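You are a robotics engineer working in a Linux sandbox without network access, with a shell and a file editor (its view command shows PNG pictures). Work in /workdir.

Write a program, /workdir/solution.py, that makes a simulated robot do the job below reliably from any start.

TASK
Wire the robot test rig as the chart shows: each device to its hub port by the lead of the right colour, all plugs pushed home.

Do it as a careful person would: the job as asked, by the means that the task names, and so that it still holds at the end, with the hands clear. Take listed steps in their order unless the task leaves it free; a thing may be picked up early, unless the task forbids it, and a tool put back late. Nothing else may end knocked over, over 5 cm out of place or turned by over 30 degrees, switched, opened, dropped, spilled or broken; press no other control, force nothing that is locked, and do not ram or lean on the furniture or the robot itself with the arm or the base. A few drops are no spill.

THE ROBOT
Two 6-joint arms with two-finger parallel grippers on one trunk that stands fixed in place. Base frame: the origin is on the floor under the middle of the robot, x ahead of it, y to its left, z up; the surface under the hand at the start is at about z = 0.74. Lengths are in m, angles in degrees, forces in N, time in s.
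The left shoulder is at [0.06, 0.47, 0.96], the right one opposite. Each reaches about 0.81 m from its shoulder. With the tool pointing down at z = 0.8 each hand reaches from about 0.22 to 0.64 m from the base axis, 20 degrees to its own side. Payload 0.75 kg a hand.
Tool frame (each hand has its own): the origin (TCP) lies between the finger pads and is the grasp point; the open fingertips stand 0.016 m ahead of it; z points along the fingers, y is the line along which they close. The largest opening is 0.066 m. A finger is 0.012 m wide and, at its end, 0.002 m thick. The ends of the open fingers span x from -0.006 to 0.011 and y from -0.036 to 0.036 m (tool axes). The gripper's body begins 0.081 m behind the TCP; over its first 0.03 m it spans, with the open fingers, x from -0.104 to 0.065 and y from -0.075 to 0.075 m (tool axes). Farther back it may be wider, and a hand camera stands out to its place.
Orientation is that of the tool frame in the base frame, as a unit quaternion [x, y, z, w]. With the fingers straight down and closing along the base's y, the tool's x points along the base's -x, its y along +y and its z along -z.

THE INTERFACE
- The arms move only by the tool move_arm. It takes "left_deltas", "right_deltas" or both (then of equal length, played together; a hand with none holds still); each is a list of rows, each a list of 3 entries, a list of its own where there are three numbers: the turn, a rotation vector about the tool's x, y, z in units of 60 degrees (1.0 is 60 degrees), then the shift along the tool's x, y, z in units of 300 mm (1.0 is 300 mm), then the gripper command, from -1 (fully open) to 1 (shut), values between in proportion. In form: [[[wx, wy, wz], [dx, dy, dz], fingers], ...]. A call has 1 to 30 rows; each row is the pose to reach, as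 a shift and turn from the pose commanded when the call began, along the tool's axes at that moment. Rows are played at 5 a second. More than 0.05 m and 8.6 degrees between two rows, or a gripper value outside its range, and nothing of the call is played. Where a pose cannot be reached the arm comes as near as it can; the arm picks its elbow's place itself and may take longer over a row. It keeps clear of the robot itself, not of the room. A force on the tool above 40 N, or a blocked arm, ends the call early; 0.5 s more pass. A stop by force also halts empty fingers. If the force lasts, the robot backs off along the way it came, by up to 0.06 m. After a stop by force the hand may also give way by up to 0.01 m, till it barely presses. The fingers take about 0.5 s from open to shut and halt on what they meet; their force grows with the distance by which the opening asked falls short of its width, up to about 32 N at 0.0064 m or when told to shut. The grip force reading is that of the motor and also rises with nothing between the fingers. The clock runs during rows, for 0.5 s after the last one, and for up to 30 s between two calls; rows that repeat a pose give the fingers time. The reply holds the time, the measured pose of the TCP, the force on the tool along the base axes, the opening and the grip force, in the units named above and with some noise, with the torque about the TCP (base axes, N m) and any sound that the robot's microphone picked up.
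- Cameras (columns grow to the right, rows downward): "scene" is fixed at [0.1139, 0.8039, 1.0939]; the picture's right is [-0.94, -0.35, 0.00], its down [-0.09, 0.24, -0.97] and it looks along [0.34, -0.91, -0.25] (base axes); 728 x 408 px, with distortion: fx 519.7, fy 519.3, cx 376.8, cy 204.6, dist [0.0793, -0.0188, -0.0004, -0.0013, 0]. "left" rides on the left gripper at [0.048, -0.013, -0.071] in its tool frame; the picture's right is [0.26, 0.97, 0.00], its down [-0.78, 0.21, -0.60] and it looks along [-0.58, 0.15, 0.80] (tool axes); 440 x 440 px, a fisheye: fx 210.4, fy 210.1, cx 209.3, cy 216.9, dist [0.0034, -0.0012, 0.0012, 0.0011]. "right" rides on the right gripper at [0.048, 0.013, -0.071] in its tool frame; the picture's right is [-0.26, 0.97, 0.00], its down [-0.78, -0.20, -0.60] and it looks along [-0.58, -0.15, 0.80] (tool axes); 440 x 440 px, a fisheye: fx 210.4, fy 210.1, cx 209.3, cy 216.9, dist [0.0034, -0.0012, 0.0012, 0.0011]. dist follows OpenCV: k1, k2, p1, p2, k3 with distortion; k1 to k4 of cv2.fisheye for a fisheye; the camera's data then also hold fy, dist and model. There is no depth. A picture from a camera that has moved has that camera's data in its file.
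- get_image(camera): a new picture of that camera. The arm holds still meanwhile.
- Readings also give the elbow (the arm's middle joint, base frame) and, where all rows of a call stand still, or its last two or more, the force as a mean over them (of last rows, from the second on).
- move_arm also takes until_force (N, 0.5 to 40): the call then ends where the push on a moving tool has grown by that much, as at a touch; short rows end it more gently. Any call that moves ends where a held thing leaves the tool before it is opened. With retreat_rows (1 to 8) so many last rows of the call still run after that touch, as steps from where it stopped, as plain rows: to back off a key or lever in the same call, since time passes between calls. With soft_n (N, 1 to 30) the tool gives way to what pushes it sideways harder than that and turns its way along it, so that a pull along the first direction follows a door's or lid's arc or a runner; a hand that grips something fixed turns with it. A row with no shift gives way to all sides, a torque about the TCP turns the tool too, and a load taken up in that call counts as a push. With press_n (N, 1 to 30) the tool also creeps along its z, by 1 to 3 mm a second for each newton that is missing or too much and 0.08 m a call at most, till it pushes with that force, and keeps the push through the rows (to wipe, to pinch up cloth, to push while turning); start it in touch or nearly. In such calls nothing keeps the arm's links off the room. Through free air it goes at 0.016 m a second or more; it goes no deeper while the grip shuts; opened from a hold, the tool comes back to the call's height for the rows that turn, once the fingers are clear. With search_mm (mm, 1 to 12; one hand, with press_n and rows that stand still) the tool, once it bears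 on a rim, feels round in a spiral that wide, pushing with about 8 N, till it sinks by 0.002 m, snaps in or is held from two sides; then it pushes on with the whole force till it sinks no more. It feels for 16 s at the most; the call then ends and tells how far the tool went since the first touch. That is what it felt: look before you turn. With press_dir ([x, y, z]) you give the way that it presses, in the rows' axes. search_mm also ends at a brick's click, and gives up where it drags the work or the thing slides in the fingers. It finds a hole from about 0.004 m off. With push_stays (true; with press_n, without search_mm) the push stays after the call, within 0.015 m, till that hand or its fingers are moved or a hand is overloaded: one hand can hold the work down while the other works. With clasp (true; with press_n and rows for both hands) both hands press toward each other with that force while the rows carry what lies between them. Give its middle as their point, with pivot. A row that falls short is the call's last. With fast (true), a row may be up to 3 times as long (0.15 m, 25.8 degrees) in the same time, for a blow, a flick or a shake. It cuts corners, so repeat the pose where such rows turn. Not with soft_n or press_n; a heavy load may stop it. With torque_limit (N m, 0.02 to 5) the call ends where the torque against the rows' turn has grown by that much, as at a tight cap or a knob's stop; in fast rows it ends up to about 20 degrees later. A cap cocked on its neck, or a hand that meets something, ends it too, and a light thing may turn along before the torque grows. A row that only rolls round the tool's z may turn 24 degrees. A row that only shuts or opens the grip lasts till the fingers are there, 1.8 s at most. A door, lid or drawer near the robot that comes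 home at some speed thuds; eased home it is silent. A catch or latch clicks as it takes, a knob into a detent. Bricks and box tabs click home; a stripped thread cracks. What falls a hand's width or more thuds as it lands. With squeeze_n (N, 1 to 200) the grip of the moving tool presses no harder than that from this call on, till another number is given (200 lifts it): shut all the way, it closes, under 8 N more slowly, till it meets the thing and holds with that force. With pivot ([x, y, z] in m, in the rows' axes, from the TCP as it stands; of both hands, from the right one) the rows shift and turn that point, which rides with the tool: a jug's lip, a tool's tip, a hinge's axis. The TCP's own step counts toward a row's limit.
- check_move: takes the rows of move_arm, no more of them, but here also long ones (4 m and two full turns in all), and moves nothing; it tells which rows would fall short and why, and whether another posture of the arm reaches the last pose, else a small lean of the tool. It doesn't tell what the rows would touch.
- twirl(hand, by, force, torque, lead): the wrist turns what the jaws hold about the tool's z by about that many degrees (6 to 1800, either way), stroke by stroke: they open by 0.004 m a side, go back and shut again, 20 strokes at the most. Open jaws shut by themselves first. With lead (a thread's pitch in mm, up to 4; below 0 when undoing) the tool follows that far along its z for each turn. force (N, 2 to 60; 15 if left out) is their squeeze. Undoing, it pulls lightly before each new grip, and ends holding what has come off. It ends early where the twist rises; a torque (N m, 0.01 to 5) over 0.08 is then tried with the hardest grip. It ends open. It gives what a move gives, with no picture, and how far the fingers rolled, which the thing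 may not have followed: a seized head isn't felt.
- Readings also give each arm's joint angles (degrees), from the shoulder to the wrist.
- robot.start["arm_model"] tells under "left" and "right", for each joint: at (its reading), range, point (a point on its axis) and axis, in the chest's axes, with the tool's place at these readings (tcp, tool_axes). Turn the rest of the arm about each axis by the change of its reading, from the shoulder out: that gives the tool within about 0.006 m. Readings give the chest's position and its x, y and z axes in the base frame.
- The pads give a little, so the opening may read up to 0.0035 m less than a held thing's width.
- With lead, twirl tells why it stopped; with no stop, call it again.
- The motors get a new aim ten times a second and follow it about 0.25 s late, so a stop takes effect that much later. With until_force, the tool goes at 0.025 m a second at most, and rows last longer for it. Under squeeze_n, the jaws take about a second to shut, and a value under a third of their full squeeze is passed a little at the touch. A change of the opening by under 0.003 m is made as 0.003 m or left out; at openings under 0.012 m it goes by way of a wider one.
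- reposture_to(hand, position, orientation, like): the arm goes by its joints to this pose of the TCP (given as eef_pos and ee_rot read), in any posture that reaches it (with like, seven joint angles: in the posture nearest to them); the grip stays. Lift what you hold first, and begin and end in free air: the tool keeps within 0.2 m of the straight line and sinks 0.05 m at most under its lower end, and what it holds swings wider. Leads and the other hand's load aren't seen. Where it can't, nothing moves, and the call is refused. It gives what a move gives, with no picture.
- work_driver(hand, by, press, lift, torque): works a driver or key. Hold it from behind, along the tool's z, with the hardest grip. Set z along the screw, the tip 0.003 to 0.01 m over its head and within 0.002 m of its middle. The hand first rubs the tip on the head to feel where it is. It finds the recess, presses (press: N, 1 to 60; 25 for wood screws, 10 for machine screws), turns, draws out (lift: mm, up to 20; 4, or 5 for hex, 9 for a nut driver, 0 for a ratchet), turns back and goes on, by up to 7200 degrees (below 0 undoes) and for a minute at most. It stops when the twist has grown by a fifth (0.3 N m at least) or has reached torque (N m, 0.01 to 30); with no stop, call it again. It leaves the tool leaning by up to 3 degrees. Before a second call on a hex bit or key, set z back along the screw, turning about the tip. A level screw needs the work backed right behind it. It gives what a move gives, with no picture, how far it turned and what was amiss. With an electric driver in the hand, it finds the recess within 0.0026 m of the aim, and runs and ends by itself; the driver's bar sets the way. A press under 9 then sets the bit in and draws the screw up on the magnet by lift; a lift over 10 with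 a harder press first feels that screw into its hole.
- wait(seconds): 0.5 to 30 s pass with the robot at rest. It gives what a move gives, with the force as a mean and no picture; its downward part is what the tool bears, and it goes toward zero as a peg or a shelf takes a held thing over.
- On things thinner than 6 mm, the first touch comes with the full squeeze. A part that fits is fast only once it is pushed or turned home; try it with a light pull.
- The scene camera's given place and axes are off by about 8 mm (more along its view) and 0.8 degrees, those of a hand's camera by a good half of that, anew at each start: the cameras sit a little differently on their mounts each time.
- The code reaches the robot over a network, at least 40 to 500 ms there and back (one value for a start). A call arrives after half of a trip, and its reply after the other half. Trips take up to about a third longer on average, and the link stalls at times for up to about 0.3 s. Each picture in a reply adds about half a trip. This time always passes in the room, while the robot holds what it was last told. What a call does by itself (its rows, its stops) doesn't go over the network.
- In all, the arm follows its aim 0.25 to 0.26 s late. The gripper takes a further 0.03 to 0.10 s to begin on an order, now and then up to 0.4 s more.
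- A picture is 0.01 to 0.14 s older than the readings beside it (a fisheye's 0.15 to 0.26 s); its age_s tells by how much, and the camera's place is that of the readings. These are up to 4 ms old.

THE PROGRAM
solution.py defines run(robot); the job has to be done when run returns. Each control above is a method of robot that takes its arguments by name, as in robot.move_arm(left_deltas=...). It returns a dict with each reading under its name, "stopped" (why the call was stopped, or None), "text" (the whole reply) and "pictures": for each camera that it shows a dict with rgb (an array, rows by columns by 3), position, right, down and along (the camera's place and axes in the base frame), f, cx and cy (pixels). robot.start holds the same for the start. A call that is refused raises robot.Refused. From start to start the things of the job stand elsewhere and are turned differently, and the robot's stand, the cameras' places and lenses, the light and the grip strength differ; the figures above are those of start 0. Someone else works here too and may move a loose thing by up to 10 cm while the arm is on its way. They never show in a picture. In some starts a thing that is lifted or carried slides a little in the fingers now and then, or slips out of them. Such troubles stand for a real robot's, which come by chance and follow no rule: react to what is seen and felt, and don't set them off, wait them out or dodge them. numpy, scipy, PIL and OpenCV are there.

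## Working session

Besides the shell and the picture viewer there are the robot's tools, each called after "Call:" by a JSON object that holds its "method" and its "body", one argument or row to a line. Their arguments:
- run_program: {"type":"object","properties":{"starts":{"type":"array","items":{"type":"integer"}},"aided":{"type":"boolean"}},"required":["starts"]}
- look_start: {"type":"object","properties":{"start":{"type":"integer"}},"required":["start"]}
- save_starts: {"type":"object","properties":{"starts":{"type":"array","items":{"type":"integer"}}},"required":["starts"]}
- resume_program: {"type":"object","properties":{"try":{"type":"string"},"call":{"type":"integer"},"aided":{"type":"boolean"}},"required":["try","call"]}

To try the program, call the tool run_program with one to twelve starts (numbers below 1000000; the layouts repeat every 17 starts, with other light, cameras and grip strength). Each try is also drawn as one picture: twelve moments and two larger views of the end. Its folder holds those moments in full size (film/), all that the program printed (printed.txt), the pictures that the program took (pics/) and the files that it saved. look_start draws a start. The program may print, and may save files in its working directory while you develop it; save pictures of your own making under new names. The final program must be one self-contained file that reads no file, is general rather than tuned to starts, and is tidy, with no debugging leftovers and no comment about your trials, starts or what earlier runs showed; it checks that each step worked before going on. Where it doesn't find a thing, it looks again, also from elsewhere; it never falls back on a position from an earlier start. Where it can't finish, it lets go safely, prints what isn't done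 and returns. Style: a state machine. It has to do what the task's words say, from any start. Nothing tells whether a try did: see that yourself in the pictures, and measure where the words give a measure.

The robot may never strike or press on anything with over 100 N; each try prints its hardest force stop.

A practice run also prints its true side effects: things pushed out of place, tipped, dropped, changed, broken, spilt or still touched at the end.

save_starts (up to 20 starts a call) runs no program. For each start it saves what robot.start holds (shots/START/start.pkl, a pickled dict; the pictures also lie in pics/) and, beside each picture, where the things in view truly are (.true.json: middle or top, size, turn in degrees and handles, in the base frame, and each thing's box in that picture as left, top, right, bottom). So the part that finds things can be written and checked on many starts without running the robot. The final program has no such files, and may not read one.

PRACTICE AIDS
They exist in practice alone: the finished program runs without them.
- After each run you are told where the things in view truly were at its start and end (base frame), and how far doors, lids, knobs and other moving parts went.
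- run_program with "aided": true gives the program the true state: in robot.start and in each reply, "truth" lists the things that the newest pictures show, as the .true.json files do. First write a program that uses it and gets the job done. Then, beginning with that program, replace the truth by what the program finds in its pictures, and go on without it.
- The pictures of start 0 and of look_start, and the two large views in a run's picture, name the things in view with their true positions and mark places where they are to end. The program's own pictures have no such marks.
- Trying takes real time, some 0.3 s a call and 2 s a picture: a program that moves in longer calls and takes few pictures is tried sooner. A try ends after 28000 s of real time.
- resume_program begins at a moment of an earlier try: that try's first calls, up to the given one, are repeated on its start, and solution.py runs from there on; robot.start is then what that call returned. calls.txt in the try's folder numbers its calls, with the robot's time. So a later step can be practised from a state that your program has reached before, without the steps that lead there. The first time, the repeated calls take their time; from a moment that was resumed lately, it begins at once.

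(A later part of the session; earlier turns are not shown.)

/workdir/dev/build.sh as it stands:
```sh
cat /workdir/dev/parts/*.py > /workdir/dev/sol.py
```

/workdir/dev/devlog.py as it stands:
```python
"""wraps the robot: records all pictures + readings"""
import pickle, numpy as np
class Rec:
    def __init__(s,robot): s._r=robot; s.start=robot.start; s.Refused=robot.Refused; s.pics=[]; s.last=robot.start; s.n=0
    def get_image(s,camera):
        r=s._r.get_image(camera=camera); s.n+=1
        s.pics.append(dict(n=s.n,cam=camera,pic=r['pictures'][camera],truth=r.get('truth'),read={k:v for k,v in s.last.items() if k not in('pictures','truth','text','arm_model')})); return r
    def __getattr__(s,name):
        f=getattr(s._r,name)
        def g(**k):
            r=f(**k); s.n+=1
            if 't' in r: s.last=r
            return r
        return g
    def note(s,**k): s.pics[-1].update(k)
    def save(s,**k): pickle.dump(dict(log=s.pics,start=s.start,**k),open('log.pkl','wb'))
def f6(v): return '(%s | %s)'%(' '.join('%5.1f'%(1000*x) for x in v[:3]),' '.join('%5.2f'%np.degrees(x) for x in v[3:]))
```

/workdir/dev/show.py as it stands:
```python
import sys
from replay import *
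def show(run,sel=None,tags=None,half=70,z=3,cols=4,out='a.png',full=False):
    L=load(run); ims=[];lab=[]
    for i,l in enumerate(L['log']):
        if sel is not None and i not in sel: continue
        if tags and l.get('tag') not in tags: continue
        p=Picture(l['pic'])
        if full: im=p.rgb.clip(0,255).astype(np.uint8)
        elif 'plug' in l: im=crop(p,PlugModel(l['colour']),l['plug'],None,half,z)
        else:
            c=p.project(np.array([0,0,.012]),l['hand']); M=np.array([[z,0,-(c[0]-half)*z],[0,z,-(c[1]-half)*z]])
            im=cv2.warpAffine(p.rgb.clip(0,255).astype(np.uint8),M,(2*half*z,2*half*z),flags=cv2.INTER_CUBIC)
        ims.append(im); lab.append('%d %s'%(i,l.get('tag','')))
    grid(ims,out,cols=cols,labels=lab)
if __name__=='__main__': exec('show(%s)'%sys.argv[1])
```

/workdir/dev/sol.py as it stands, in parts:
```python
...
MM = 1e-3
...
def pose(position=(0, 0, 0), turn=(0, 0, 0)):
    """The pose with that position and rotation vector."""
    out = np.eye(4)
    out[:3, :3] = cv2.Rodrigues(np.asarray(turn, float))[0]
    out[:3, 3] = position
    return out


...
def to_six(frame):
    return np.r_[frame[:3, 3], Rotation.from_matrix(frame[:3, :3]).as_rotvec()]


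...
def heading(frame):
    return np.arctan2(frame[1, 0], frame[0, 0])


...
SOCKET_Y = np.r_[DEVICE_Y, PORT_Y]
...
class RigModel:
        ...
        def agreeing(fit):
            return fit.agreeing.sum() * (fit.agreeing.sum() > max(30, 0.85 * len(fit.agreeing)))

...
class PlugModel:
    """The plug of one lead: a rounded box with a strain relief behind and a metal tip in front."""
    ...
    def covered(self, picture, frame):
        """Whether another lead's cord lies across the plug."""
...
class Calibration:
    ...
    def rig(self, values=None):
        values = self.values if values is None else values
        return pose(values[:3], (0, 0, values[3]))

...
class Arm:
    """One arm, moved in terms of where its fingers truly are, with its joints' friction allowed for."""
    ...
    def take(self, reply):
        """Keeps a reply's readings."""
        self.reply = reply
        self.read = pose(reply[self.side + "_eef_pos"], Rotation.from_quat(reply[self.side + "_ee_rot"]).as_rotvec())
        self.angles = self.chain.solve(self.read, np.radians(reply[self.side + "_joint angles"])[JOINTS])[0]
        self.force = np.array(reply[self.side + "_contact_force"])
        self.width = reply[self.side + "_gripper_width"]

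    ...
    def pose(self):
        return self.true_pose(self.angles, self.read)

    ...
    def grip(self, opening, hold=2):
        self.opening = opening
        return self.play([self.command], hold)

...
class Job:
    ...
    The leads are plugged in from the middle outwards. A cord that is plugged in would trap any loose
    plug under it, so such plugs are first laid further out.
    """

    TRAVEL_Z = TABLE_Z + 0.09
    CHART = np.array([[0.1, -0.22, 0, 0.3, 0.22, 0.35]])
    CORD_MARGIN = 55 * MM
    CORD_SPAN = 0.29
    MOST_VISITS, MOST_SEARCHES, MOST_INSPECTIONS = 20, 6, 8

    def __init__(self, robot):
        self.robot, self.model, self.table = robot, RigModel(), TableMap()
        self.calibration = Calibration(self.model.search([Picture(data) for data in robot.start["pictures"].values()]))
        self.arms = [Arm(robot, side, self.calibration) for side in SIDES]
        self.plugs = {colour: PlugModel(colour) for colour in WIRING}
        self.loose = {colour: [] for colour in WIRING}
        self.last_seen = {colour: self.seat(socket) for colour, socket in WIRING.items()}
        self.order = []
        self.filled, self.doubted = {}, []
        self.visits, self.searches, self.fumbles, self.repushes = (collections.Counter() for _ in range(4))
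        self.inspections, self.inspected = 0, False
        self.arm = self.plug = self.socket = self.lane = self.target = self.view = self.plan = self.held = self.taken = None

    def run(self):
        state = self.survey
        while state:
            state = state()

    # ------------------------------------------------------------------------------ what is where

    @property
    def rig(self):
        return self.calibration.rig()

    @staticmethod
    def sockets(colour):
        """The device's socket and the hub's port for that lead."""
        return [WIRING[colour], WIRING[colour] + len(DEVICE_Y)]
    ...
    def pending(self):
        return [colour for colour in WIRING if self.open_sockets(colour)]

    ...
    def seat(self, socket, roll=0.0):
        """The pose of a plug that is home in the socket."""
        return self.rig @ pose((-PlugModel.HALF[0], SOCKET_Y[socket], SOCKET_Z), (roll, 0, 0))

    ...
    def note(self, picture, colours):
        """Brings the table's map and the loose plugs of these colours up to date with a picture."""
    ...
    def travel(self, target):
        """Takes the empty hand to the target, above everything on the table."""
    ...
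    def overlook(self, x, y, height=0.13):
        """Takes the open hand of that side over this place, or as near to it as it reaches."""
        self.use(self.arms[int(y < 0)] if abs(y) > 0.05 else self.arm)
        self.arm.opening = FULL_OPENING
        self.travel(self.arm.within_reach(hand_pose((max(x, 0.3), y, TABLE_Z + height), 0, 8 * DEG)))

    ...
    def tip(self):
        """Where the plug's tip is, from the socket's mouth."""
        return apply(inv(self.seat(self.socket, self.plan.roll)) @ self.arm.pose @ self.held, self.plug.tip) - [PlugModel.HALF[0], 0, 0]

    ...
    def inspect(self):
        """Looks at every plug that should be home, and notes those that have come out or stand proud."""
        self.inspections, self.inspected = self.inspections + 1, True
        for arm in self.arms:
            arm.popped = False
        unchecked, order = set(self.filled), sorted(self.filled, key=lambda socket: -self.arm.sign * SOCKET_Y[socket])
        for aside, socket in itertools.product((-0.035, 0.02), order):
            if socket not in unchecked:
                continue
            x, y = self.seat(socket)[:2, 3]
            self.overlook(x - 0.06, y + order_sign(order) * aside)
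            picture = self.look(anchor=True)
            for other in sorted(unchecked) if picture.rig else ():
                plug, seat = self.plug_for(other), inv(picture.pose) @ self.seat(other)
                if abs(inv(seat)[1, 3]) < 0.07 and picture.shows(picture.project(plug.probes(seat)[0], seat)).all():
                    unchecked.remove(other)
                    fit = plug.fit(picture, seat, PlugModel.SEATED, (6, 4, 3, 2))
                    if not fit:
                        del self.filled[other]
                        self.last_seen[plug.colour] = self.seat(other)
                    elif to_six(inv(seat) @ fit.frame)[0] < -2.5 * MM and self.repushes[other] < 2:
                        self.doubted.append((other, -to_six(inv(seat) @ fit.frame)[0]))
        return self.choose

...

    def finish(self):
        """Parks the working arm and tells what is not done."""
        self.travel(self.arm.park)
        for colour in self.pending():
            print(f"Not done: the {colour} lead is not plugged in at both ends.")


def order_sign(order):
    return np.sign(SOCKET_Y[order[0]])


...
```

```bash
cd /workdir/dev; cat > devjob.py <<'EOF'
"""debug wrapper: logs states, moves and pictures to states.txt / log.pkl"""
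import sol, time, pickle, traceback
from sol import *
from devlog import *
np.set_printoptions(precision=1,suppress=True,linewidth=200)
MOVES=[]; LINES=[]; JOB=[]; VERBOSE=[]
def say(*a): LINES.append(' '.join(str(x) for x in a))
_play=Arm.play
def play(s,commands,hold=0,**o):
    q0=s.angles; c0=s.command; r=_play(s,commands,hold,**o); J=JOB[0] if JOB else None
    MOVES.append(dict(side=s.side,state=J and J.state,q0=q0,q=s.angles,c0=c0,cmd=commands[-1],read=s.read,pose=s.pose,n=len(commands),hold=hold,force=s.force,torque=np.array(s.reply[s.side+'_torque']),way=s.way.copy(),lag=s.lag,width=s.width,call=J and J.robot.n,t=s.reply['t']))
    if r or s.reply.get('heard'): say('    !',J.robot.n,r and r[:70],s.reply.get('heard'),s.force)
    if J and J.held is not None and J.state in('push','retake'): say('      tip',J.tip()*1000,s.force,round(s.width*1000,1))
    return r
Arm.play=play
_move=Arm.move
def move(s,*T,**o):
    r=_move(s,*T,**o); MOVES[-1]['target']=T[-1]; e=(s.pose[:3,3]-T[-1][:3,3])*1000
    if np.linalg.norm(e)>10: say('      off',e,np.degrees(s.angles).round())
    return r
Arm.move=move
_room=PlugModel.room
def room(s,*a):
    r=_room(s,*a)
    if JOB and JOB[0].state=='grasp': say('      room',r*1000,'covered',s.covered(a[0],a[1]))
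    return r
PlugModel.room=room
def where(T): return '%s %.0f'%(T[:2,3]*1000,np.degrees(heading(T)))
class Dev(Job):
    state=''
    def step(s,state):
        JOB[:]=[s]; s.state=state.__name__; n=s.robot.n; p=len(s.robot.pics); s.counts[s.state]+=1
        nxt=super().step(state); x=''
        if s.state=='choose' and nxt==s.approach: x='%s -> %s lane %.0f at %s'%(s.plug.colour,s.socket,s.lane*1000,where(s.target))
        if s.state=='approach' and s.plan: x='%s pitch %.0f roll %.0f cost %.0f at %s sock %s'%(s.plan.arm.side,np.degrees(np.arcsin(s.plan.grip[0,2])),np.degrees(s.plan.roll),np.degrees(s.plan.cost),where(s.target),s.socket)
        if s.state=='enter': x=str(s.tip()*1000)
        if s.state in('grasp','tug'): x='width %.1f'%(s.arm.width*1000)
        if s.state=='set_down': x='at '+where(s.arm.pose@s.held)
        if s.state=='search': x=s.plug.colour
        if s.state=='inspect': x='%s doubted %s'%(sorted(s.filled),s.doubted)
        if s.state=='survey': x=str(s.rig[:3,3]*1000)+str({c:[where(f.pose) for f in v] for c,v in s.loose.items()})
        say('%s [c%d-%d p%d-%d] %s'%(s.state,n,s.robot.n,p,len(s.robot.pics)-1,x))
        return nxt
    def look(s,*a,**k):
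        p=super().look(*a,**k); s.robot.note(pose=p.pose,hand=s.arm.hand,tag=s.state,rig=s.rig,width=s.arm.width,filled=set(s.filled),colour=s.plug and s.plug.colour,target=s.target,socket=s.socket,held=s.held,rigfit=p.rig and int(p.rig.agreeing.sum()),found=getattr(p,'found',None))
        if not p.rig and s.state in('carry','enter','survey','inspect'): say('    no rig fit',len(s.robot.pics)-1)
        return p
    def check_hold(s,p,*a,**k):
        h=s.held; r=super().check_hold(p,*a,**k); s.robot.note(plug=s.arm.hand@s.held)
        say('    hold',r,f6(to_six(s.plan.grip@h)),'->',f6(to_six(s.plan.grip@s.held)),round(s.arm.width*1000,1)); return r
def run(robot,cls=Dev):
    robot=Rec(robot); t=time.time(); j=cls(robot); j.counts=collections.Counter()
    try: j.run()
    except Exception: say(traceback.format_exc()); print(traceback.format_exc()[-600:])
    finally:
        print('filled',len(j.filled),'real %.0f s'%(time.time()-t),'t',robot.last['t'],{k:v for k,v in j.counts.items() if k in('grasp','tug','set_down','search','inspect','retake','enter','push')},'pops',sum('pop' in l for l in LINES))
        open('states.txt','w').write('\n'.join(LINES)+'\n'); robot.save(moves=MOVES)
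EOF
python - <<'EOF'
import re
p='parts/d_job.py'; s=open(p).read()
s=s.replace('''    def run(self):
        state = self.survey
        while state:
            state = state()
''','''    def run(self):
        state = self.survey
        while state:
            state = self.step(state)

    def step(self, state):
        """Runs one state. After a refused call the hand lets go safely; too many of them end the job."""
        try:
            return state()
        except self.robot.Refused as refusal:
            self.refusals += 1
            print("Refused:", refusal)
            return self.recover if self.refusals < self.MOST_REFUSALS else self.report
''')
s=s.replace("MOST_VISITS, MOST_SEARCHES, MOST_INSPECTIONS = 20, 6, 8","MOST_VISITS, MOST_SEARCHES, MOST_INSPECTIONS, MOST_REFUSALS = 20, 6, 8, 6")
s=s.replace("self.inspections, self.inspected = 0, False\n","self.inspections, self.refusals, self.inspected = 0, 0, False\n")
s=s.replace('''        unchecked, order = set(self.filled), sorted(self.filled, key=lambda socket: -self.arm.sign * SOCKET_Y[socket])
        for aside, socket in itertools.product((-0.035, 0.02), order):
            if socket not in unchecked:
                continue
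            x, y = self.seat(socket)[:2, 3]
            self.overlook(x - 0.06, y + order_sign(order) * aside)
''','''        unchecked, side = set(self.filled), self.arm.sign
        for aside, socket in itertools.product((-0.035, 0.02), sorted(self.filled, key=lambda socket: -side * SOCKET_Y[socket])):
            if socket not in unchecked:
                continue
            x, y = self.seat(socket)[:2, 3]
            self.overlook(x - 0.06, y + side * aside)
''')
s=s.replace('''    def finish(self):
        """Parks the working arm and tells what is not done."""
        self.travel(self.arm.park)
        for colour in self.pending():
            print(f"Not done: the {colour} lead is not plugged in at both ends.")


def order_sign(order):
    return np.sign(SOCKET_Y[order[0]])
''','''    def recover(self):
        """Goes on from where the arm stands after a refused call, laying down what it holds."""
        self.arm.take(self.robot.wait(seconds=0.5))
        if not self.order:
            return self.survey
        if self.arm.opening > 0:
            return self.withdraw
        self.arm.move(self.arm.pose @ pose((0.03, 0, -0.01)), step=5 * MM)
        return self.set_down

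    def finish(self):
        """Parks the working arm."""
        self.travel(self.arm.park)
        return self.report

    def report(self):
        """Tells what is not done."""
        for colour in self.pending():
            print(f"Not done: the {colour} lead is not plugged in at both ends.")
''')
open(p,'w').write(s)
EOF
sh build.sh; python -c "import devjob"; cat lg.py | head -30; ls ../runs | tail
```

```text
import pickle, numpy as np, cv2
from PIL import Image, ImageDraw
def load(run): 
    import glob
    return pickle.load(open(glob.glob(f'/workdir/runs/{int(str(run).split(".")[0]):03d}_start{(str(run).split(".")+["*"])[1]}/log.pkl')[0],'rb'))
def grid(ims,out,cols=3,scale=1.0,labels=None,interp=cv2.INTER_CUBIC):
    ims=[cv2.resize(np.ascontiguousarray(i),None,fx=scale,fy=scale,interpolation=interp if scale>=1 else cv2.INTER_AREA) if scale!=1 else i.copy() for i in ims]
    w=max(i.shape[1] for i in ims);h=max(i.shape[0] for i in ims)
    W=np.zeros((h*((len(ims)+cols-1)//cols),w*min(cols,len(ims)),3),np.uint8)
    for k,i in enumerate(ims):
        if i.ndim==2: i=np.dstack([i]*3)
        i=np.ascontiguousarray(i)
        if labels: cv2.putText(i,str(labels[k]),(2,12),0,0.4,(255,255,0),1)
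        W[h*(k//cols):h*(k//cols)+i.shape[0],w*(k%cols):w*(k%cols)+i.shape[1]]=i
    Image.fromarray(W).save('/workdir/v/'+out)
012_start0
013_start0
014_start0
015_start0
016_start1
016_start2
016_start3
016_start4
016_start5
016_start6
```

Call:
{"method": "run_program", "body": {
  "starts": [2,3],
  "aided": true
}}

```text
start 2: the program ran to its end; ended at 1665 s after 1054 calls; force stops 1, the hardest at 40 N; side effects: none; picture: runs/017_start2/film.png
truly, at the start (base frame, m): red lead middle [0.307, 0.207, 0.743]; red plug middle [0.41, 0.241, 0.747], turned -88.0 degrees; red plug middle [0.413, 0.179, 0.747], turned -88.0 degrees; yellow lead middle [0.286, 0.354, 0.743]; yellow plug middle [0.393, 0.34, 0.747], turned -114.0 degrees; yellow plug middle [0.368, 0.283, 0.747], turned -114.0 degrees; white lead middle [0.352, 0.056, 0.743]; white plug middle [0.436, 0.128, 0.747], turned -66.0 degrees; white plug middle [0.461, 0.071, 0.747], turned -66.0 degrees; orange lead middle [0.258, -0.032, 0.743]; orange plug middle [0.369, -0.034, 0.747], turned -108.0 degrees; orange plug middle [0.35, -0.094, 0.747], turned -108.0 degrees; blue lead middle [0.288, -0.308, 0.743]; blue plug middle [0.396, -0.31, 0.748], turned -109.0 degrees; blue plug middle [0.378, -0.37, 0.747], turned -107.0 degrees; black lead middle [0.315, -0.269, 0.744]
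truly, at the end (base frame, m): red lead middle [0.391, 0.217, 0.761]; red plug middle [0.475, 0.335, 0.778], turned -90.0 degrees; red plug middle [0.475, 0.1, 0.778], turned -91.0 degrees; yellow lead middle [0.384, 0.16, 0.761]; yellow plug middle [0.475, 0.255, 0.778], turned -90.0 degrees; yellow plug middle [0.475, 0.06, 0.778], turned -90.0 degrees; white lead middle [0.378, 0.098, 0.759]; white plug middle [0.477, 0.175, 0.778], turned -90.0 degrees; white plug middle [0.477, 0.02, 0.778], turned -91.0 degrees; orange lead middle [0.347, -0.031, 0.752]; orange plug middle [0.477, -0.02, 0.778], turned -90.0 degrees; orange plug middle [0.389, -0.14, 0.747], turned -133.0 degrees; blue lead middle [0.383, -0.159, 0.761]; blue plug middle [0.475, -0.061, 0.778], turned -88.0 degrees; blue plug middle [0.475, -0.255, 0.778], turned -89.0 degrees; black lead middle [0.392, -0.218, 0.76]
Not done: the orange lead is not plugged in at both ends.
filled 11 real 830 s t 1665.0 {'grasp': 51, 'set_down': 39, 'tug': 14, 'enter': 12, 'push': 12, 'search': 3, 'inspect': 1} pops 0

start 3: the program ran to its end; ended at 1574 s after 993 calls; force stops 1, the hardest at 40 N; side effects: none; picture: runs/017_start3/film.png
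truly, at the start (base frame, m): red lead middle [0.284, 0.254, 0.743]; red plug middle [0.393, 0.266, 0.747], turned -100.0 degrees; red plug middle [0.381, 0.205, 0.747], turned -100.0 degrees; yellow lead middle [0.339, 0.416, 0.743]; yellow plug middle [0.447, 0.408, 0.747], turned -111.0 degrees; yellow plug middle [0.425, 0.35, 0.747], turned -111.0 degrees; white lead middle [0.399, 0.026, 0.743]; white plug middle [0.47, 0.108, 0.747], turned -54.0 degrees; white plug middle [0.506, 0.058, 0.747], turned -54.0 degrees; orange lead middle [0.35, -0.073, 0.744]; orange plug middle [0.433, 0.0, 0.747], turned -62.0 degrees; orange plug middle [0.458, -0.052, 0.747], turned -64.0 degrees; blue lead middle [0.408, -0.332, 0.743]; blue plug middle [0.495, -0.267, 0.747], turned -69.0 degrees; blue plug middle [0.517, -0.325, 0.747], turned -69.0 degrees; black lead middle [0.356, -0.113, 0.744]
truly, at the end (base frame, m): red lead middle [0.441, 0.267, 0.761]; red plug middle [0.525, 0.385, 0.777], turned -90.0 degrees; red plug middle [0.525, 0.15, 0.778], turned -92.0 degrees; yellow lead middle [0.433, 0.209, 0.761]; yellow plug middle [0.525, 0.305, 0.778], turned -90.0 degrees; yellow plug middle [0.525, 0.11, 0.778], turned -91.0 degrees; white lead middle [0.428, 0.152, 0.759]; white plug middle [0.527, 0.225, 0.778], turned -90.0 degrees; white plug middle [0.527, 0.07, 0.778], turned -91.0 degrees; orange lead middle [0.442, -0.089, 0.754]; orange plug middle [0.527, 0.03, 0.778], turned -89.0 degrees; orange plug middle [0.514, -0.24, 0.748], turned -137.0 degrees; blue lead middle [0.433, -0.107, 0.76]; blue plug middle [0.525, -0.01, 0.778], turned -89.0 degrees; blue plug middle [0.525, -0.205, 0.778], turned -90.0 degrees; black lead middle [0.463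, -0.166, 0.766]
Not done: the orange lead is not plugged in at both ends.
filled 11 real 779 s t 1574.0 {'grasp': 49, 'tug': 19, 'set_down': 30, 'enter': 12, 'push': 12, 'search': 4, 'inspect': 1} pops 0
```

```bash
cd /workdir/runs/017_start2; grep -v '^      tip' states.txt | cut -c1-170 | head -330
```

```text
survey [c0-44 p0-19] [489.1  -0.1 739.3]{'red': ['[419.2 184.7] 2', '[416.5 248.1] 1'], 'yellow': ['[374.9 291. ] -25', '[401.1 347.4] -27'], 'white': ['[438.4 133.6] 24'
choose [c44-44 p20-19] yellow -> None lane 445 at [401.1 347.4] -27
approach [c44-49 p20-21] left pitch 10 roll 0 cost 6 at [395.6 340.3] -24 sock None
      room [20. 20.] covered False
grasp [c49-55 p22-21] width 13.0
set_down [c55-57 p22-21] at [396.3 452.4] 18
withdraw [c57-61 p22-22] 
choose [c61-61 p23-22] yellow -> None lane 390 at [369.8 283.7] -26
approach [c61-63 p23-23] left pitch 10 roll 0 cost 6 at [369.7 284.3] -27 sock None
      room [20. 20.] covered False
grasp [c63-69 p24-23] width 13.0
set_down [c69-71 p24-23] at [371.2 397.3] 16
withdraw [c71-75 p24-24] 
choose [c75-75 p25-24] red -> None lane 285 at [411.6 242.1] 4
approach [c75-77 p25-25] left pitch 15 roll 0 cost 1 at [411.9 242.4] 2 sock None
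      room [20. 20.] covered False
grasp [c77-83 p26-25] width 13.0
set_down [c83-85 p26-25] at [401.4 288.3] 19
withdraw [c85-89 p26-26] 
choose [c89-89 p27-26] red -> None lane 230 at [413.9 179.7] 4
approach [c89-91 p27-27] left pitch 15 roll 0 cost 1 at [413.7 180.4] 2 sock None
      room [20. 20.] covered False
grasp [c91-97 p28-27] width 13.0
set_down [c97-99 p28-27] at [401.8 236. ] 22
withdraw [c99-103 p28-28] 
choose [c103-103 p29-28] blue -> None lane 445 at [ 378.3 -368.4] -15
approach [c103-106 p29-29] right pitch 10 roll 0 cost 6 at [ 377.6 -369.4] -17 sock None
      room [20. 20.] covered False
grasp [c106-112 p30-29] width 13.0
set_down [c112-114 p30-29] at [ 378.5 -454.1] -35
withdraw [c114-118 p30-30] 
choose [c118-118 p31-30] blue -> None lane 390 at [ 398.7 -308.5] -19
approach [c118-120 p31-31] right pitch 15 roll 0 cost 1 at [ 398.2 -310.2] -18 sock None
      room [20. 20.] covered False
grasp [c120-126 p32-31] width 13.0
set_down [c126-128 p32-31] at [ 394.2 -400.2] -35
withdraw [c128-132 p32-32] 
choose [c132-132 p33-32] black -> None lane 285 at [ 422.6 -257.4] 23
approach [c132-134 p33-33] right pitch 15 roll 0 cost 1 at [ 422.4 -258.2] 23 sock None
      room [20. 20.] covered False
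grasp [c134-140 p34-33] width 13.0
set_down [c140-142 p34-33] at [ 413.3 -297.8] 9
withdraw [c142-146 p34-34] 
choose [c146-146 p35-34] black -> None lane 230 at [ 396.4 -202.4] 32
approach [c146-148 p35-35] right pitch 15 roll 0 cost 1 at [ 396.1 -203.1] 32 sock None
      room [20. 20.] covered True
grasp [c148-148 p36-35] width 36.0
tug [c148-154 p36-35] width 11.5
withdraw [c154-158 p36-36] 
choose [c158-158 p37-36] black -> None lane 230 at [ 397.5 -202.8] 30
approach [c158-160 p37-37] right pitch 15 roll 0 cost 1 at [ 397.3 -202.8] 29 sock None
      room [20. 20.] covered True
grasp [c160-160 p38-37] width 36.0
tug [c160-166 p38-37] width 11.3
withdraw [c166-170 p38-38] 
choose [c170-170 p39-38] black -> None lane 230 at [ 398.2 -202.3] 30
approach [c170-172 p39-39] right pitch 15 roll 0 cost 1 at [ 398.1 -202. ] 30 sock None
      room [20. 20.] covered False
grasp [c172-178 p40-39] width 13.0
set_down [c178-180 p40-39] at [ 408.5 -237. ] 17
withdraw [c180-184 p40-40] 
choose [c184-184 p41-40] orange -> 3 lane -inf at [348.5 -92.7] -20
approach [c184-186 p41-41] right pitch 15 roll 0 cost 1 at [348.6 -94.2] -18 sock 3
      room [20. 20.] covered False
    hold True ( -0.5   0.0   0.4 |  0.00 -0.01  0.00) -> ( -0.9  -0.2   0.7 | -0.03 -0.26 -0.53) 13.0
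grasp [c186-193 p42-42] width 13.0
    hold False ( -0.9  -0.2   0.7 | -0.03 -0.26 -0.53) -> ( -0.9  -0.1   0.6 | -0.04 -0.30 -0.26) 13.0
carry [c193-195 p43-43] 
set_down [c195-197 p44-43] at [ 394.9 -173.3] -32
withdraw [c197-201 p44-44] 
choose [c201-201 p45-44] orange -> 9 lane -inf at [375.1 -35.7] 22
approach [c201-203 p45-45] right pitch 15 roll 5 cost 8 at [376.4 -34.9] 25 sock 9
      room [20. 20.] covered False
    hold True ( -0.8   0.0   0.1 |  0.00  0.24  0.00) -> ( -1.6  -0.4   0.2 | -0.10  0.76  0.74) 13.0
grasp [c203-210 p46-46] width 13.0
    hold True ( -1.6  -0.4   0.2 | -0.10  0.76  0.74) -> ( -1.4  -0.6   0.5 | -0.03  0.56  0.29) 13.0
carry [c210-212 p47-47] 
enter [c212-216 p48-47] [ 3.9 -1.4 -1.7]
    ! 218 None snap [-12.6  -1.   -2.2]
push [c216-219 p48-47] 
release [c219-224 p48-48] 
choose [c224-224 p49-48] orange -> 3 lane -inf at [ 398.9 -171. ] -42
approach [c224-226 p49-49] right pitch 15 roll 0 cost 1 at [ 399.2 -170.8] -44 sock 3
      room [20. 20.] covered False
    hold True (  0.1   0.0   1.2 |  0.00  0.23  0.00) -> (  1.5  -0.4   1.0 |  0.03  0.07 -0.61) 13.0
grasp [c226-233 p50-50] width 13.0
    hold False (  1.5  -0.4   1.0 |  0.03  0.07 -0.61) -> (  1.0  -0.0   1.4 | -0.03 -0.03 -0.08) 13.0
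carry [c233-235 p51-51] 
set_down [c235-237 p52-51] at [ 370.4 -197. ] -35
withdraw [c237-241 p52-52] 
choose [c241-241 p53-52] orange -> 3 lane -inf at [ 367.8 -197.3] -62
approach [c241-243 p53-53] right pitch 15 roll 0 cost 1 at [ 368.4 -198.7] -61 sock 3
      room [20. 20.] covered False
    hold True (  1.4   0.0   0.4 |  0.00  0.05  0.00) -> (  1.5  -0.2   0.1 | -0.05 -0.02  0.02) 13.0
grasp [c243-250 p54-54] width 13.0
    hold False (  1.5  -0.2   0.1 | -0.05 -0.02  0.02) -> (  1.4   0.1   0.4 | -0.11 -0.11  0.27) 13.0
carry [c250-252 p55-55] 
set_down [c252-254 p56-55] at [ 401. -173.] -35
withdraw [c254-258 p56-56] 
choose [c258-258 p57-56] orange -> 3 lane -inf at [ 402.3 -171.2] -41
approach [c258-260 p57-57] right pitch 15 roll 0 cost 1 at [ 402.4 -172.5] -43 sock 3
    ! 266 stopped in row 1 (right hand): the force on the tool passed its limit  None [-1.9 -1.2  1.8]
tug [c260-267 p58-57] width 6.0
set_down [c267-269 p58-57] at [ 346.5 -168.1] -35
withdraw [c269-273 p58-58] 
choose [c273-273 p59-58] orange -> 3 lane -inf at [ 345.4 -174.7] -64
approach [c273-275 p59-59] right pitch 15 roll 0 cost 1 at [ 344.9 -174.9] -65 sock 3
      room [20. 20.] covered False
    hold True ( -0.2   0.0   0.6 |  0.00  0.01  0.00) -> (  0.0  -0.2   0.6 | -0.03  0.22  0.23) 13.0
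grasp [c275-282 p60-60] width 13.0
    hold False (  0.0  -0.2   0.6 | -0.03  0.22  0.23) -> (  0.9  -0.3   0.3 | -0.05  0.24  0.30) 13.0
carry [c282-284 p61-61] 
set_down [c284-286 p62-61] at [ 401.4 -172.3] -35
withdraw [c286-290 p62-62] 
choose [c290-290 p63-62] orange -> 3 lane -inf at [ 402.6 -171.3] -44
approach [c290-292 p63-63] right pitch 15 roll 0 cost 1 at [ 402.5 -172. ] -44 sock 3
      room [20. 20.] covered False
    hold True (  0.4   0.0   0.7 |  0.00  0.13  0.00) -> (  0.2  -0.0   0.3 | -0.11  0.31  0.44) 13.0
grasp [c292-299 p64-64] width 13.0
    hold False (  0.2  -0.0   0.3 | -0.11  0.31  0.44) -> (  0.7  -0.2   0.4 | -0.05  0.25  0.17) 13.0
carry [c299-301 p65-65] 
set_down [c301-303 p66-65] at [ 371.2 -197.8] -35
withdraw [c303-307 p66-66] 
choose [c307-307 p67-66] orange -> 3 lane -inf at [ 371.8 -198.5] -61
approach [c307-309 p67-67] right pitch 15 roll 0 cost 1 at [ 371.8 -199.1] -60 sock 3
tug [c309-316 p68-67] width 6.0
set_down [c316-318 p68-67] at [ 311.5 -173.2] -35
withdraw [c318-322 p68-68] 
choose [c322-322 p69-68] orange -> 3 lane -inf at [ 302.8 -181.4] -80
approach [c322-324 p69-69] right pitch 15 roll 0 cost 1 at [ 302.6 -182.9] -80 sock 3
      room [20. 20.] covered False
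    hold True (  1.0   0.0   0.2 |  0.00  0.03  0.00) -> (  0.4  -0.4   0.2 |  0.04 -0.11 -0.08) 13.0
grasp [c324-331 p70-70] width 13.0
    hold False (  0.4  -0.4   0.2 |  0.04 -0.11 -0.08) -> (  1.4  -0.1  -0.1 | -0.11  0.23  0.41) 13.0
carry [c331-333 p71-71] 
set_down [c333-335 p72-71] at [ 394.7 -178.4] -35
withdraw [c335-339 p72-72] 
choose [c339-339 p73-72] orange -> 3 lane -inf at [ 393.6 -178.5] -48
approach [c339-341 p73-73] right pitch 15 roll 0 cost 1 at [ 393.5 -179.3] -48 sock 3
      room [20. 20.] covered False
    hold True ( -0.4   0.0   1.0 |  0.00 -0.18  0.00) -> ( -0.2  -0.1   0.6 | -0.11 -0.00  0.39) 13.0
grasp [c341-348 p74-74] width 13.0
    hold False ( -0.2  -0.1   0.6 | -0.11 -0.00  0.39) -> ( -0.4  -0.0   1.1 | -0.08 -0.02  0.32) 13.0
carry [c348-350 p75-75] 
set_down [c350-352 p76-75] at [ 414.3 -147.6] -35
withdraw [c352-356 p76-76] 
choose [c356-356 p77-76] orange -> 3 lane -inf at [ 414.3 -147.1] -36
approach [c356-358 p77-77] right pitch 15 roll 0 cost 1 at [ 414.4 -147.9] -35 sock 3
tug [c358-365 p78-77] width 6.2
set_down [c365-367 p78-77] at [ 353.8 -143. ] -35
withdraw [c367-371 p78-78] 
choose [c371-371 p79-78] orange -> 3 lane -inf at [ 356.7 -147.2] -56
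approach [c371-373 p79-79] right pitch 15 roll 0 cost 1 at [ 356.1 -147.1] -56 sock 3
      room [20. 20.] covered False
    hold True ( -0.3   0.0   0.5 |  0.00  0.14  0.00) -> (  0.3  -0.3   0.1 |  0.04  0.31 -0.07) 13.0
grasp [c373-380 p80-80] width 13.0
    hold False (  0.3  -0.3   0.1 |  0.04  0.31 -0.07) -> (  1.2  -0.3   0.2 | -0.03  0.46  0.25) 13.0
carry [c380-382 p81-81] 
set_down [c382-384 p82-81] at [ 414.3 -184.2] -35
withdraw [c384-388 p82-82] 
choose [c388-388 p83-82] orange -> 3 lane -inf at [ 414.8 -182.5] -41
approach [c388-390 p83-83] right pitch 15 roll 0 cost 1 at [ 414.8 -183. ] -41 sock 3
      room [20. 20.] covered False
    hold True ( -0.9   0.0   0.2 |  0.00 -0.05  0.00) -> ( -0.7  -0.3   0.1 | -0.01  0.03  0.13) 13.0
grasp [c390-397 p84-84] width 13.0
    hold False ( -0.7  -0.3   0.1 | -0.01  0.03  0.13) -> (  0.2  -0.3   0.1 | -0.03  0.31  0.27) 13.0
carry [c397-399 p85-85] 
set_down [c399-401 p86-85] at [ 372.9 -196. ] -35
withdraw [c401-405 p86-86] 
choose [c405-405 p87-86] orange -> 3 lane -inf at [ 375.  -194.7] -55
approach [c405-407 p87-87] right pitch 15 roll 0 cost 1 at [ 375.2 -195.1] -55 sock 3
tug [c407-413 p88-87] width 11.3
withdraw [c413-417 p88-88] 
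choose [c417-417 p89-88] orange -> 3 lane -inf at [ 374.4 -196.4] -57
approach [c417-419 p89-89] right pitch 15 roll 0 cost 1 at [ 373.6 -196.7] -57 sock 3
      room [20. 20.] covered False
    hold True (  0.3   0.0   1.1 |  0.00  0.30  0.00) -> (  1.8  -0.3   1.1 |  0.02 -0.15 -0.33) 13.0
grasp [c419-426 p90-90] width 13.0
    hold False (  1.8  -0.3   1.1 |  0.02 -0.15 -0.33) -> (  2.1  -0.1   1.4 | -0.01  0.06 -0.17) 13.0
carry [c426-428 p91-91] 
set_down [c428-430 p92-91] at [ 408.3 -174. ] -35
withdraw [c430-434 p92-92] 
choose [c434-434 p93-92] orange -> 3 lane -inf at [ 408.5 -172.5] -39
approach [c434-436 p93-93] right pitch 15 roll 0 cost 1 at [ 408.3 -173. ] -41 sock 3
      room [20. 20.] covered False
    hold True ( -0.2   0.0  -0.3 |  0.00 -0.14  0.00) -> ( -0.5  -0.2  -0.4 | -0.07  0.25  0.65) 13.0
grasp [c436-443 p94-94] width 13.0
    hold False ( -0.5  -0.2  -0.4 | -0.07  0.25  0.65) -> (  0.3  -0.3  -0.6 | -0.04  0.15  0.24) 13.0
carry [c443-445 p95-95] 
set_down [c445-447 p96-95] at [ 377.3 -196.8] -35
withdraw [c447-451 p96-96] 
choose [c451-451 p97-96] orange -> 3 lane -inf at [ 376.2 -197. ] -57
approach [c451-453 p97-97] right pitch 15 roll 0 cost 1 at [ 376.2 -197.6] -57 sock 3
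tug [c453-459 p98-97] width 11.0
withdraw [c459-463 p98-98] 
choose [c463-463 p99-98] orange -> 3 lane -inf at [ 375.4 -198. ] -58
approach [c463-465 p99-99] right pitch 15 roll 0 cost 1 at [ 375.1 -198.6] -58 sock 3
      room [20. 20.] covered False
    hold True ( -0.1   0.0   0.7 |  0.00 -0.01  0.00) -> ( -0.4  -0.4   0.3 |  0.01 -0.10  0.04) 13.0
grasp [c465-472 p100-100] width 13.0
    hold False ( -0.4  -0.4   0.3 |  0.01 -0.10  0.04) -> ( -0.3  -0.0   0.7 | -0.13 -0.02  0.35) 13.0
carry [c472-474 p101-101] 
set_down [c474-476 p102-101] at [ 400.1 -167.4] -35
withdraw [c476-480 p102-102] 
choose [c480-480 p103-102] orange -> 3 lane -inf at [ 400.8 -167.1] -42
approach [c480-482 p103-103] right pitch 15 roll 0 cost 1 at [ 401.  -167.5] -42 sock 3
      room [20. 20.] covered False
    hold True (  0.4   0.0  -1.1 |  0.00 -0.10  0.00) -> (  0.5   0.1  -1.3 | -0.09  0.25  0.75) 13.0
grasp [c482-489 p104-104] width 13.0
    hold False (  0.5   0.1  -1.3 | -0.09  0.25  0.75) -> (  0.7  -0.1  -1.2 | -0.06 -0.12  0.05) 13.0
carry [c489-491 p105-105] 
set_down [c491-493 p106-105] at [ 377.8 -195.3] -35
withdraw [c493-497 p106-106] 
choose [c497-497 p107-106] orange -> 3 lane -inf at [ 378.4 -194.8] -56
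approach [c497-499 p107-107] right pitch 15 roll 0 cost 1 at [ 378.6 -195.3] -56 sock 3
tug [c499-506 p108-107] width 5.3
set_down [c506-508 p108-107] at [ 383.3 -135.4] -35
withdraw [c508-512 p108-108] 
choose [c512-512 p109-108] black -> 11 lane -inf at [ 408.5 -239.1] 13
approach [c512-514 p109-109] right pitch 15 roll 0 cost 1 at [ 408.6 -238.2] 14 sock 11
      room [20. 20.] covered False
    hold True (  0.4   0.0   1.2 |  0.00 -0.15  0.00) -> (  0.9  -0.2   0.9 |  0.03 -0.65 -0.64) 13.0
grasp [c514-521 p110-110] width 13.0
    hold True (  0.9  -0.2   0.9 |  0.03 -0.65 -0.64) -> (  0.7   0.2   0.6 | -0.10  0.30  0.58) 13.0
carry [c521-523 p111-111] 
enter [c523-528 p112-111] [ 4.1  1.3 -1.5]
    ! 530 None snap [-18.9  -4.5   0.1]
push [c528-531 p112-111] 
release [c531-536 p112-112] 
choose [c536-536 p113-112] blue -> None lane 445 at [ 398.2 -402.6] -35
approach [c536-538 p113-113] right pitch 15 roll 0 cost 1 at [ 398.2 -402.6] -35 sock None
choose [c538-538 p114-113] blue -> None lane 445 at [ 353.9 -406.4] -69
approach [c538-540 p114-114] right pitch 15 roll 0 cost 1 at [ 353.7 -407.2] -70 sock None
      room [20. 20.] covered False
grasp [c540-546 p115-114] width 13.0
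set_down [c546-548 p115-114] at [ 348.8 -454.5] -35
withdraw [c548-552 p115-115] 
choose [c552-552 p116-115] 
search [c552-554 p116-116] blue
choose [c554-554 p117-116] blue -> None lane 445 at [ 336.2 -420.1] -78
approach [c554-556 p117-117] right pitch 15 roll 0 cost 1 at [ 335.5 -421.4] -78 sock None
      room [20. 20.] covered False
grasp [c556-562 p118-117] width 13.0
set_down [c562-564 p118-117] at [ 304.2 -453.5] -35
withdraw [c564-568 p118-118] 
choose [c568-568 p119-118] blue -> None lane 445 at [ 314.5 -416.8] -79
approach [c568-570 p119-119] right pitch 15 roll 0 cost 1 at [ 313.9 -418.9] -79 sock None
      room [20. 20.] covered False
grasp [c570-576 p120-119] width 13.0
set_down [c576-578 p120-119] at [ 371. -454.] -35
withdraw [c578-582 p120-120] 
choose [c582-582 p121-120] blue -> None lane 390 at [ 425.3 -352.6] -72
approach [c582-584 p121-121] right pitch 15 roll 0 cost 1 at [ 424.5 -353.4] -69 sock None
      room [20. 20.] covered False
grasp [c584-590 p122-121] width 13.0
set_down [c590-592 p122-121] at [ 398.2 -398.2] -35
withdraw [c592-596 p122-122] 
choose [c596-596 p123-122] black -> 5 lane -inf at [ 462.5 -309.4] 155
approach [c596-600 p123-124] right pitch 35 roll 0 cost 19 at [ 457.3 -314.1] -42 sock None
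      room [20. 20.] covered False
grasp [c600-606 p125-124] width 13.0
set_down [c606-608 p125-124] at [ 413.6 -219.4] -9
withdraw [c608-612 p125-125] 
choose [c612-612 p126-125] blue -> None lane 445 at [ 348.3 -358.8] -59
approach [c612-614 p126-126] right pitch 15 roll 0 cost 1 at [ 348.7 -359.4] -61 sock None
      room [20. 20.] covered False
grasp [c614-620 p127-126] width 13.0
set_down [c620-622 p127-126] at [ 347.6 -453.8] -35
withdraw [c622-626 p127-127] 
choose [c626-626 p128-127] 
search [c626-630 p128-129] blue
choose [c630-630 p130-129] blue -> None lane 390 at [ 422.3 -379. ] -73
approach [c630-632 p130-130] right pitch 15 roll 0 cost 1 at [ 422.2 -379.5] -70 sock None
      room [20. 20.] covered False
grasp [c632-638 p131-130] width 13.0
set_down [c638-640 p131-130] at [ 383.8 -405.3] -35
withdraw [c640-644 p131-131] 
choose [c644-644 p132-131] black -> 5 lane -inf at [ 435.4 -304. ] -29
approach [c644-646 p132-132] right pitch 15 roll 0 cost 1 at [ 435.2 -304.6] -29 sock 5
      room [20. 20.] covered False
    hold True ( -0.4   0.0   0.4 |  0.00  0.21  0.00) -> ( -0.9  -0.4  -0.5 |  0.07  0.48 -0.51) 13.0
grasp [c646-653 p133-133] width 13.0
    hold True ( -0.9  -0.4  -0.5 |  0.07  0.48 -0.51) -> ( -1.3  -0.1   0.1 | -0.05  0.18  0.01) 13.0
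carry [c653-655 p134-134] 
enter [c655-659 p135-134] [3.3 0.5 0.1]
    ! 661 None snap [-17.5  -1.7  -2.2]
push [c659-662 p135-134] 
release [c662-667 p135-135] 
choose [c667-667 p136-135] blue -> 10 lane -inf at [ 373.6 -411.1] -74
approach [c667-669 p136-136] right pitch 15 roll 0 cost 1 at [ 373.2 -411.6] -74 sock 10
      room [20. 20.] covered False
    hold True ( -0.3   0.0   0.5 |  0.00 -0.02  0.00) -> (  0.4  -0.6   0.3 |  0.08 -0.04 -0.54) 13.0
grasp [c669-676 p137-137] width 13.0
    hold True (  0.4  -0.6   0.3 |  0.08 -0.04 -0.54) -> (  0.1  -0.2   0.4 | -0.05  0.39  0.28) 13.0
carry [c676-678 p138-138] 
enter [c678-682 p139-138] [3.1 0.7 1.2]
push [c682-689 p139-138] 
set_down [c689-691 p139-138] at [401.6 -51.7] 35
withdraw [c691-695 p139-139] 
choose [c695-695 p140-139] blue -> 4 lane -inf at [ 427.8 -230.5] -24
approach [c695-697 p140-140] right pitch 15 roll 0 cost 1 at [ 428.3 -230. ] -26 sock 4
      room [20. 20.] covered False
    hold True ( -0.8   0.0   0.2 |  0.00  0.04  0.00) -> ( -0.1  -0.2   0.0 | -0.09  0.28  0.40) 13.0
grasp [c697-704 p141-141] width 13.0
    hold True ( -0.1  -0.2   0.0 | -0.09  0.28  0.40) -> ( -0.2  -0.3   0.2 | -0.06 -0.12 -0.08) 13.0
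carry [c704-706 p142-142] 
enter [c706-710 p143-142] [ 2.5 -0.1 -0.3]
    ! 712 None snap [-11.    0.4  -1.5]
push [c710-713 p143-142] 
release [c713-718 p143-143] 
choose [c718-718 p144-143] blue -> 10 lane -inf at [402.1 -51.9] 18
approach [c718-720 p144-144] right pitch 15 roll 0 cost 1 at [401.6 -54.1] 30 sock 10
      room [20. 20.] covered False
    hold True ( -2.3   0.0  -0.3 |  0.00  0.01  0.00) -> ( -2.5  -0.0  -0.4 | -0.13  0.30  0.53) 13.0
grasp [c720-727 p145-145] width 13.0
    hold True ( -2.5  -0.0  -0.4 | -0.13  0.30  0.53) -> ( -2.1  -0.3  -0.2 | -0.01  0.31  0.18) 13.0
carry [c727-729 p146-146] 
enter [c729-733 p147-146] [ 2.4  0.4 -0.4]
    ! 735 None snap [-13.7  -2.2  -1. ]
push [c733-736 p147-146] 
release [c736-741 p147-147] 
choose [c741-741 p148-147] white -> 8 lane -inf at [460.3  69.5] 24
approach [c741-744 p148-148] left pitch 20 roll -5 cost 9 at [459.1  70. ] 24 sock 8
      room [20. 20.] covered True
grasp [c744-744 p149-148] width 36.0
tug [c744-750 p149-148] width 11.3
withdraw [c750-754 p149-149] 
choose [c754-754 p150-149] white -> 8 lane -inf at [460.6  68.5] 22
approach [c754-756 p150-150] left pitch 20 roll -5 cost 9 at [459.8  68.9] 23 sock 8
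      room [20. 20.] covered True
```

```bash
cd /workdir/runs/017_start2; grep -v '^      tip' states.txt | cut -c1-170 | tail -n +331 | grep -v 'hold True\|room \[20. 20.\] covered False\|^withdraw\|^carry\|^release' | cut -c1-110; cd /workdir/dev; python show.py "'17.2',[35,36,57,67,77,148],full=True,cols=3"
```

```text
grasp [c756-756 p151-150] width 36.0
tug [c756-762 p151-150] width 11.0
choose [c766-766 p152-151] white -> 8 lane -inf at [461.   68.5] 22
approach [c766-768 p152-152] left pitch 20 roll -5 cost 9 at [460.8  68.6] 23 sock 8
      room [20. 20.] covered True
grasp [c768-768 p153-152] width 36.0
tug [c768-774 p153-152] width 11.3
choose [c778-778 p154-153] white -> 8 lane -inf at [462.8  66. ] 20
approach [c778-780 p154-154] left pitch 20 roll -5 cost 9 at [461.5  66.4] 22 sock 8
      room [20. 20.] covered True
grasp [c780-780 p155-154] width 36.0
tug [c780-787 p155-154] width 6.5
set_down [c787-789 p155-154] at [383.3  68. ] 35
choose [c793-793 p156-155] white -> 2 lane -inf at [417.9 119.1] 8
approach [c793-795 p156-156] left pitch 15 roll 0 cost 1 at [416.5 118.6] 7 sock 2
grasp [c795-802 p157-157] width 13.0
    hold False (  0.6   0.1   1.2 |  0.04 -0.13 -0.09) -> (  0.4   0.1   1.2 |  0.10 -0.22 -0.43) 13.0
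set_down [c804-806 p159-158] at [402.  175.6] 28
choose [c810-810 p160-159] white -> 8 lane -inf at [411.2  62.2] -10
approach [c810-812 p160-160] left pitch 20 roll -5 cost 9 at [410.4  62.8] -10 sock 8
grasp [c812-819 p161-161] width 13.0
enter [c821-825 p163-162] [ 3.6  0.7 -1.1]
    ! 828 None snap [-22.6   6.    0.3]
push [c825-829 p163-162] 
choose [c834-834 p164-163] white -> 2 lane -inf at [405.  173.5] 40
approach [c834-836 p164-164] left pitch 15 roll 0 cost 1 at [404.8 173.1] 42 sock 2
grasp [c836-843 p165-165] width 13.0
    hold False (  1.2   0.2   1.2 |  0.04  0.59 -0.50) -> (  0.9   0.0   1.3 |  0.05  0.54 -0.66) 13.0
set_down [c845-847 p167-166] at [414.7 133.1] 28
choose [c851-851 p168-167] white -> 2 lane -inf at [414.7 133.4] 30
approach [c851-853 p168-168] left pitch 15 roll 0 cost 1 at [414.7 134.5] 32 sock 2
grasp [c853-860 p169-169] width 13.0
    hold False (  0.5   0.7   0.3 |  0.00  1.05 -0.43) -> ( -0.1   0.1   0.3 |  0.11  0.83 -0.95) 13.0
set_down [c862-864 p171-170] at [401.4 169.2] 35
choose [c868-868 p172-171] white -> 2 lane -inf at [402.  170.3] 43
approach [c868-870 p172-172] left pitch 15 roll 0 cost 1 at [401.1 171.4] 46 sock 2
tug [c870-876 p173-172] width 11.0
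choose [c880-880 p174-173] white -> 2 lane -inf at [404.1 169.1] 42
approach [c880-882 p174-174] left pitch 15 roll 0 cost 1 at [403.3 169.9] 45 sock 2
grasp [c882-889 p175-175] width 13.0
    hold False (  0.4  -0.0   0.3 |  0.04  0.23 -0.15) -> (  0.5   0.1   0.3 |  0.06  0.07 -0.21) 13.0
set_down [c891-893 p177-176] at [413.3 135.1] 32
choose [c897-897 p178-177] white -> 2 lane -inf at [413.3 134.4] 32
approach [c897-899 p178-178] left pitch 15 roll 0 cost 1 at [412.9 134.6] 35 sock 2
grasp [c899-906 p179-179] width 13.0
enter [c908-912 p181-180] [ 2.9 -0.1 -0.6]
    ! 915 None snap [-23.3   3.1   1.3]
push [c912-916 p181-180] 
choose [c921-921 p182-181] red -> 6 lane -inf at [402.4 233.9] 21
approach [c921-923 p182-182] left pitch 15 roll 0 cost 1 at [402.6 233.7] 21 sock 6
grasp [c923-930 p183-183] width 13.0
enter [c932-936 p185-184] [ 2.3 -0.4  0.2]
    ! 938 None snap [-19.1   4.5   1.3]
push [c936-939 p185-184] 
choose [c944-944 p186-185] red -> 0 lane -inf at [403.4 282.3] 48
approach [c944-946 p186-186] left pitch 15 roll 0 cost 1 at [404.2 281.7] 49 sock 0
grasp [c946-953 p187-187] width 13.2
enter [c955-960 p189-188] [ 3.5 -0.6 -0.9]
    ! 962 None snap [-14.8   0.8  -2.6]
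push [c960-963 p189-188] 
choose [c968-968 p190-189] yellow -> 7 lane -inf at [372.4 395.9] 13
approach [c968-970 p190-190] left pitch 10 roll 0 cost 6 at [372.3 395.4] 14 sock 7
grasp [c970-977 p191-191] width 13.0
enter [c979-984 p193-192] [ 3.6 -0.5  0.9]
    ! 987 None snap [-18.5   0.9   3.7]
push [c984-988 p193-192] 
choose [c993-993 p194-193] yellow -> 1 lane -inf at [389.6 448.9] 7
approach [c993-995 p194-194] left pitch 10 roll 0 cost 8 at [389.6 448.9] 7 sock 1
choose [c995-995 p195-194] 
search [c995-999 p195-196] yellow
choose [c999-999 p197-196] yellow -> 1 lane -inf at [359.3 263.9] 63
approach [c999-1001 p197-197] left pitch 15 roll 0 cost 1 at [359.7 264.3] 60 sock 1
      room [20. 10.] covered False
grasp [c1001-1001 p198-197] width 35.8
tug [c1001-1008 p198-197] width 2.4
set_down [c1008-1010 p198-197] at [306.1 249.3] 35
choose [c1014-1014 p199-198] yellow -> 1 lane -inf at [287.5 238.5] 75
approach [c1014-1016 p199-199] left pitch 15 roll 0 cost 1 at [287.6 238.6] 77 sock 1
grasp [c1016-1023 p200-200] width 13.0
enter [c1025-1030 p202-201] [3.8 0.  0. ]
    ! 1032 None snap [-14.7   1.1   0. ]
push [c1030-1033 p202-201] 
choose [c1038-1038 p203-202] 
inspect [c1038-1053 p203-209] [0, 1, 2, 4, 5, 6, 7, 8, 9, 10, 11] doubted []
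choose [c1053-1053 p210-209] 
finish [c1053-1054 p210-209] 
report [c1054-1054 p210-209] 
```

View /workdir/v/a.png

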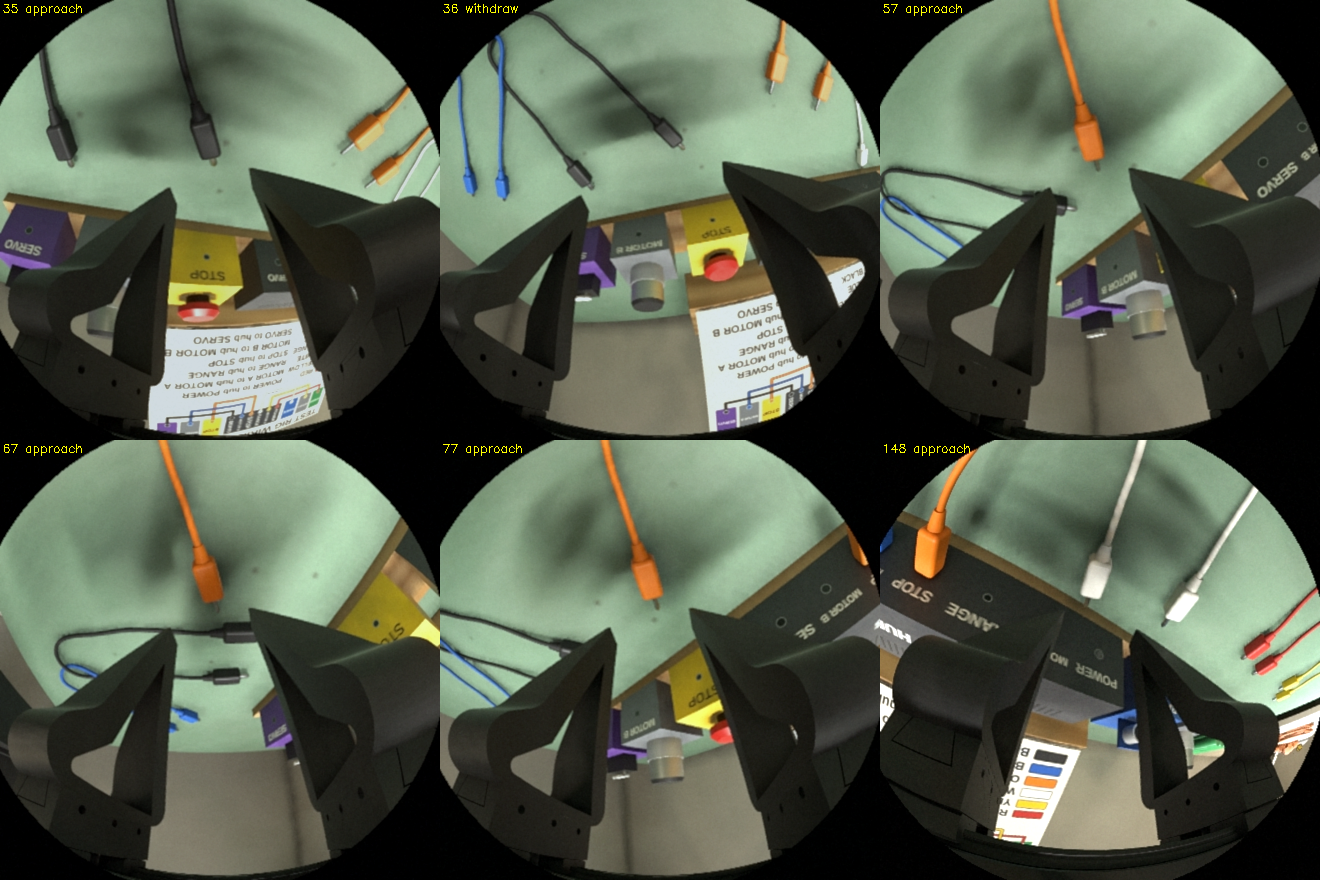

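```bash
cd /workdir/dev; python show.py "'17.2',[112,113,115,116,118,120,122,125,127,129,131,135],full=True,cols=4"
```

```text
(no output)
```

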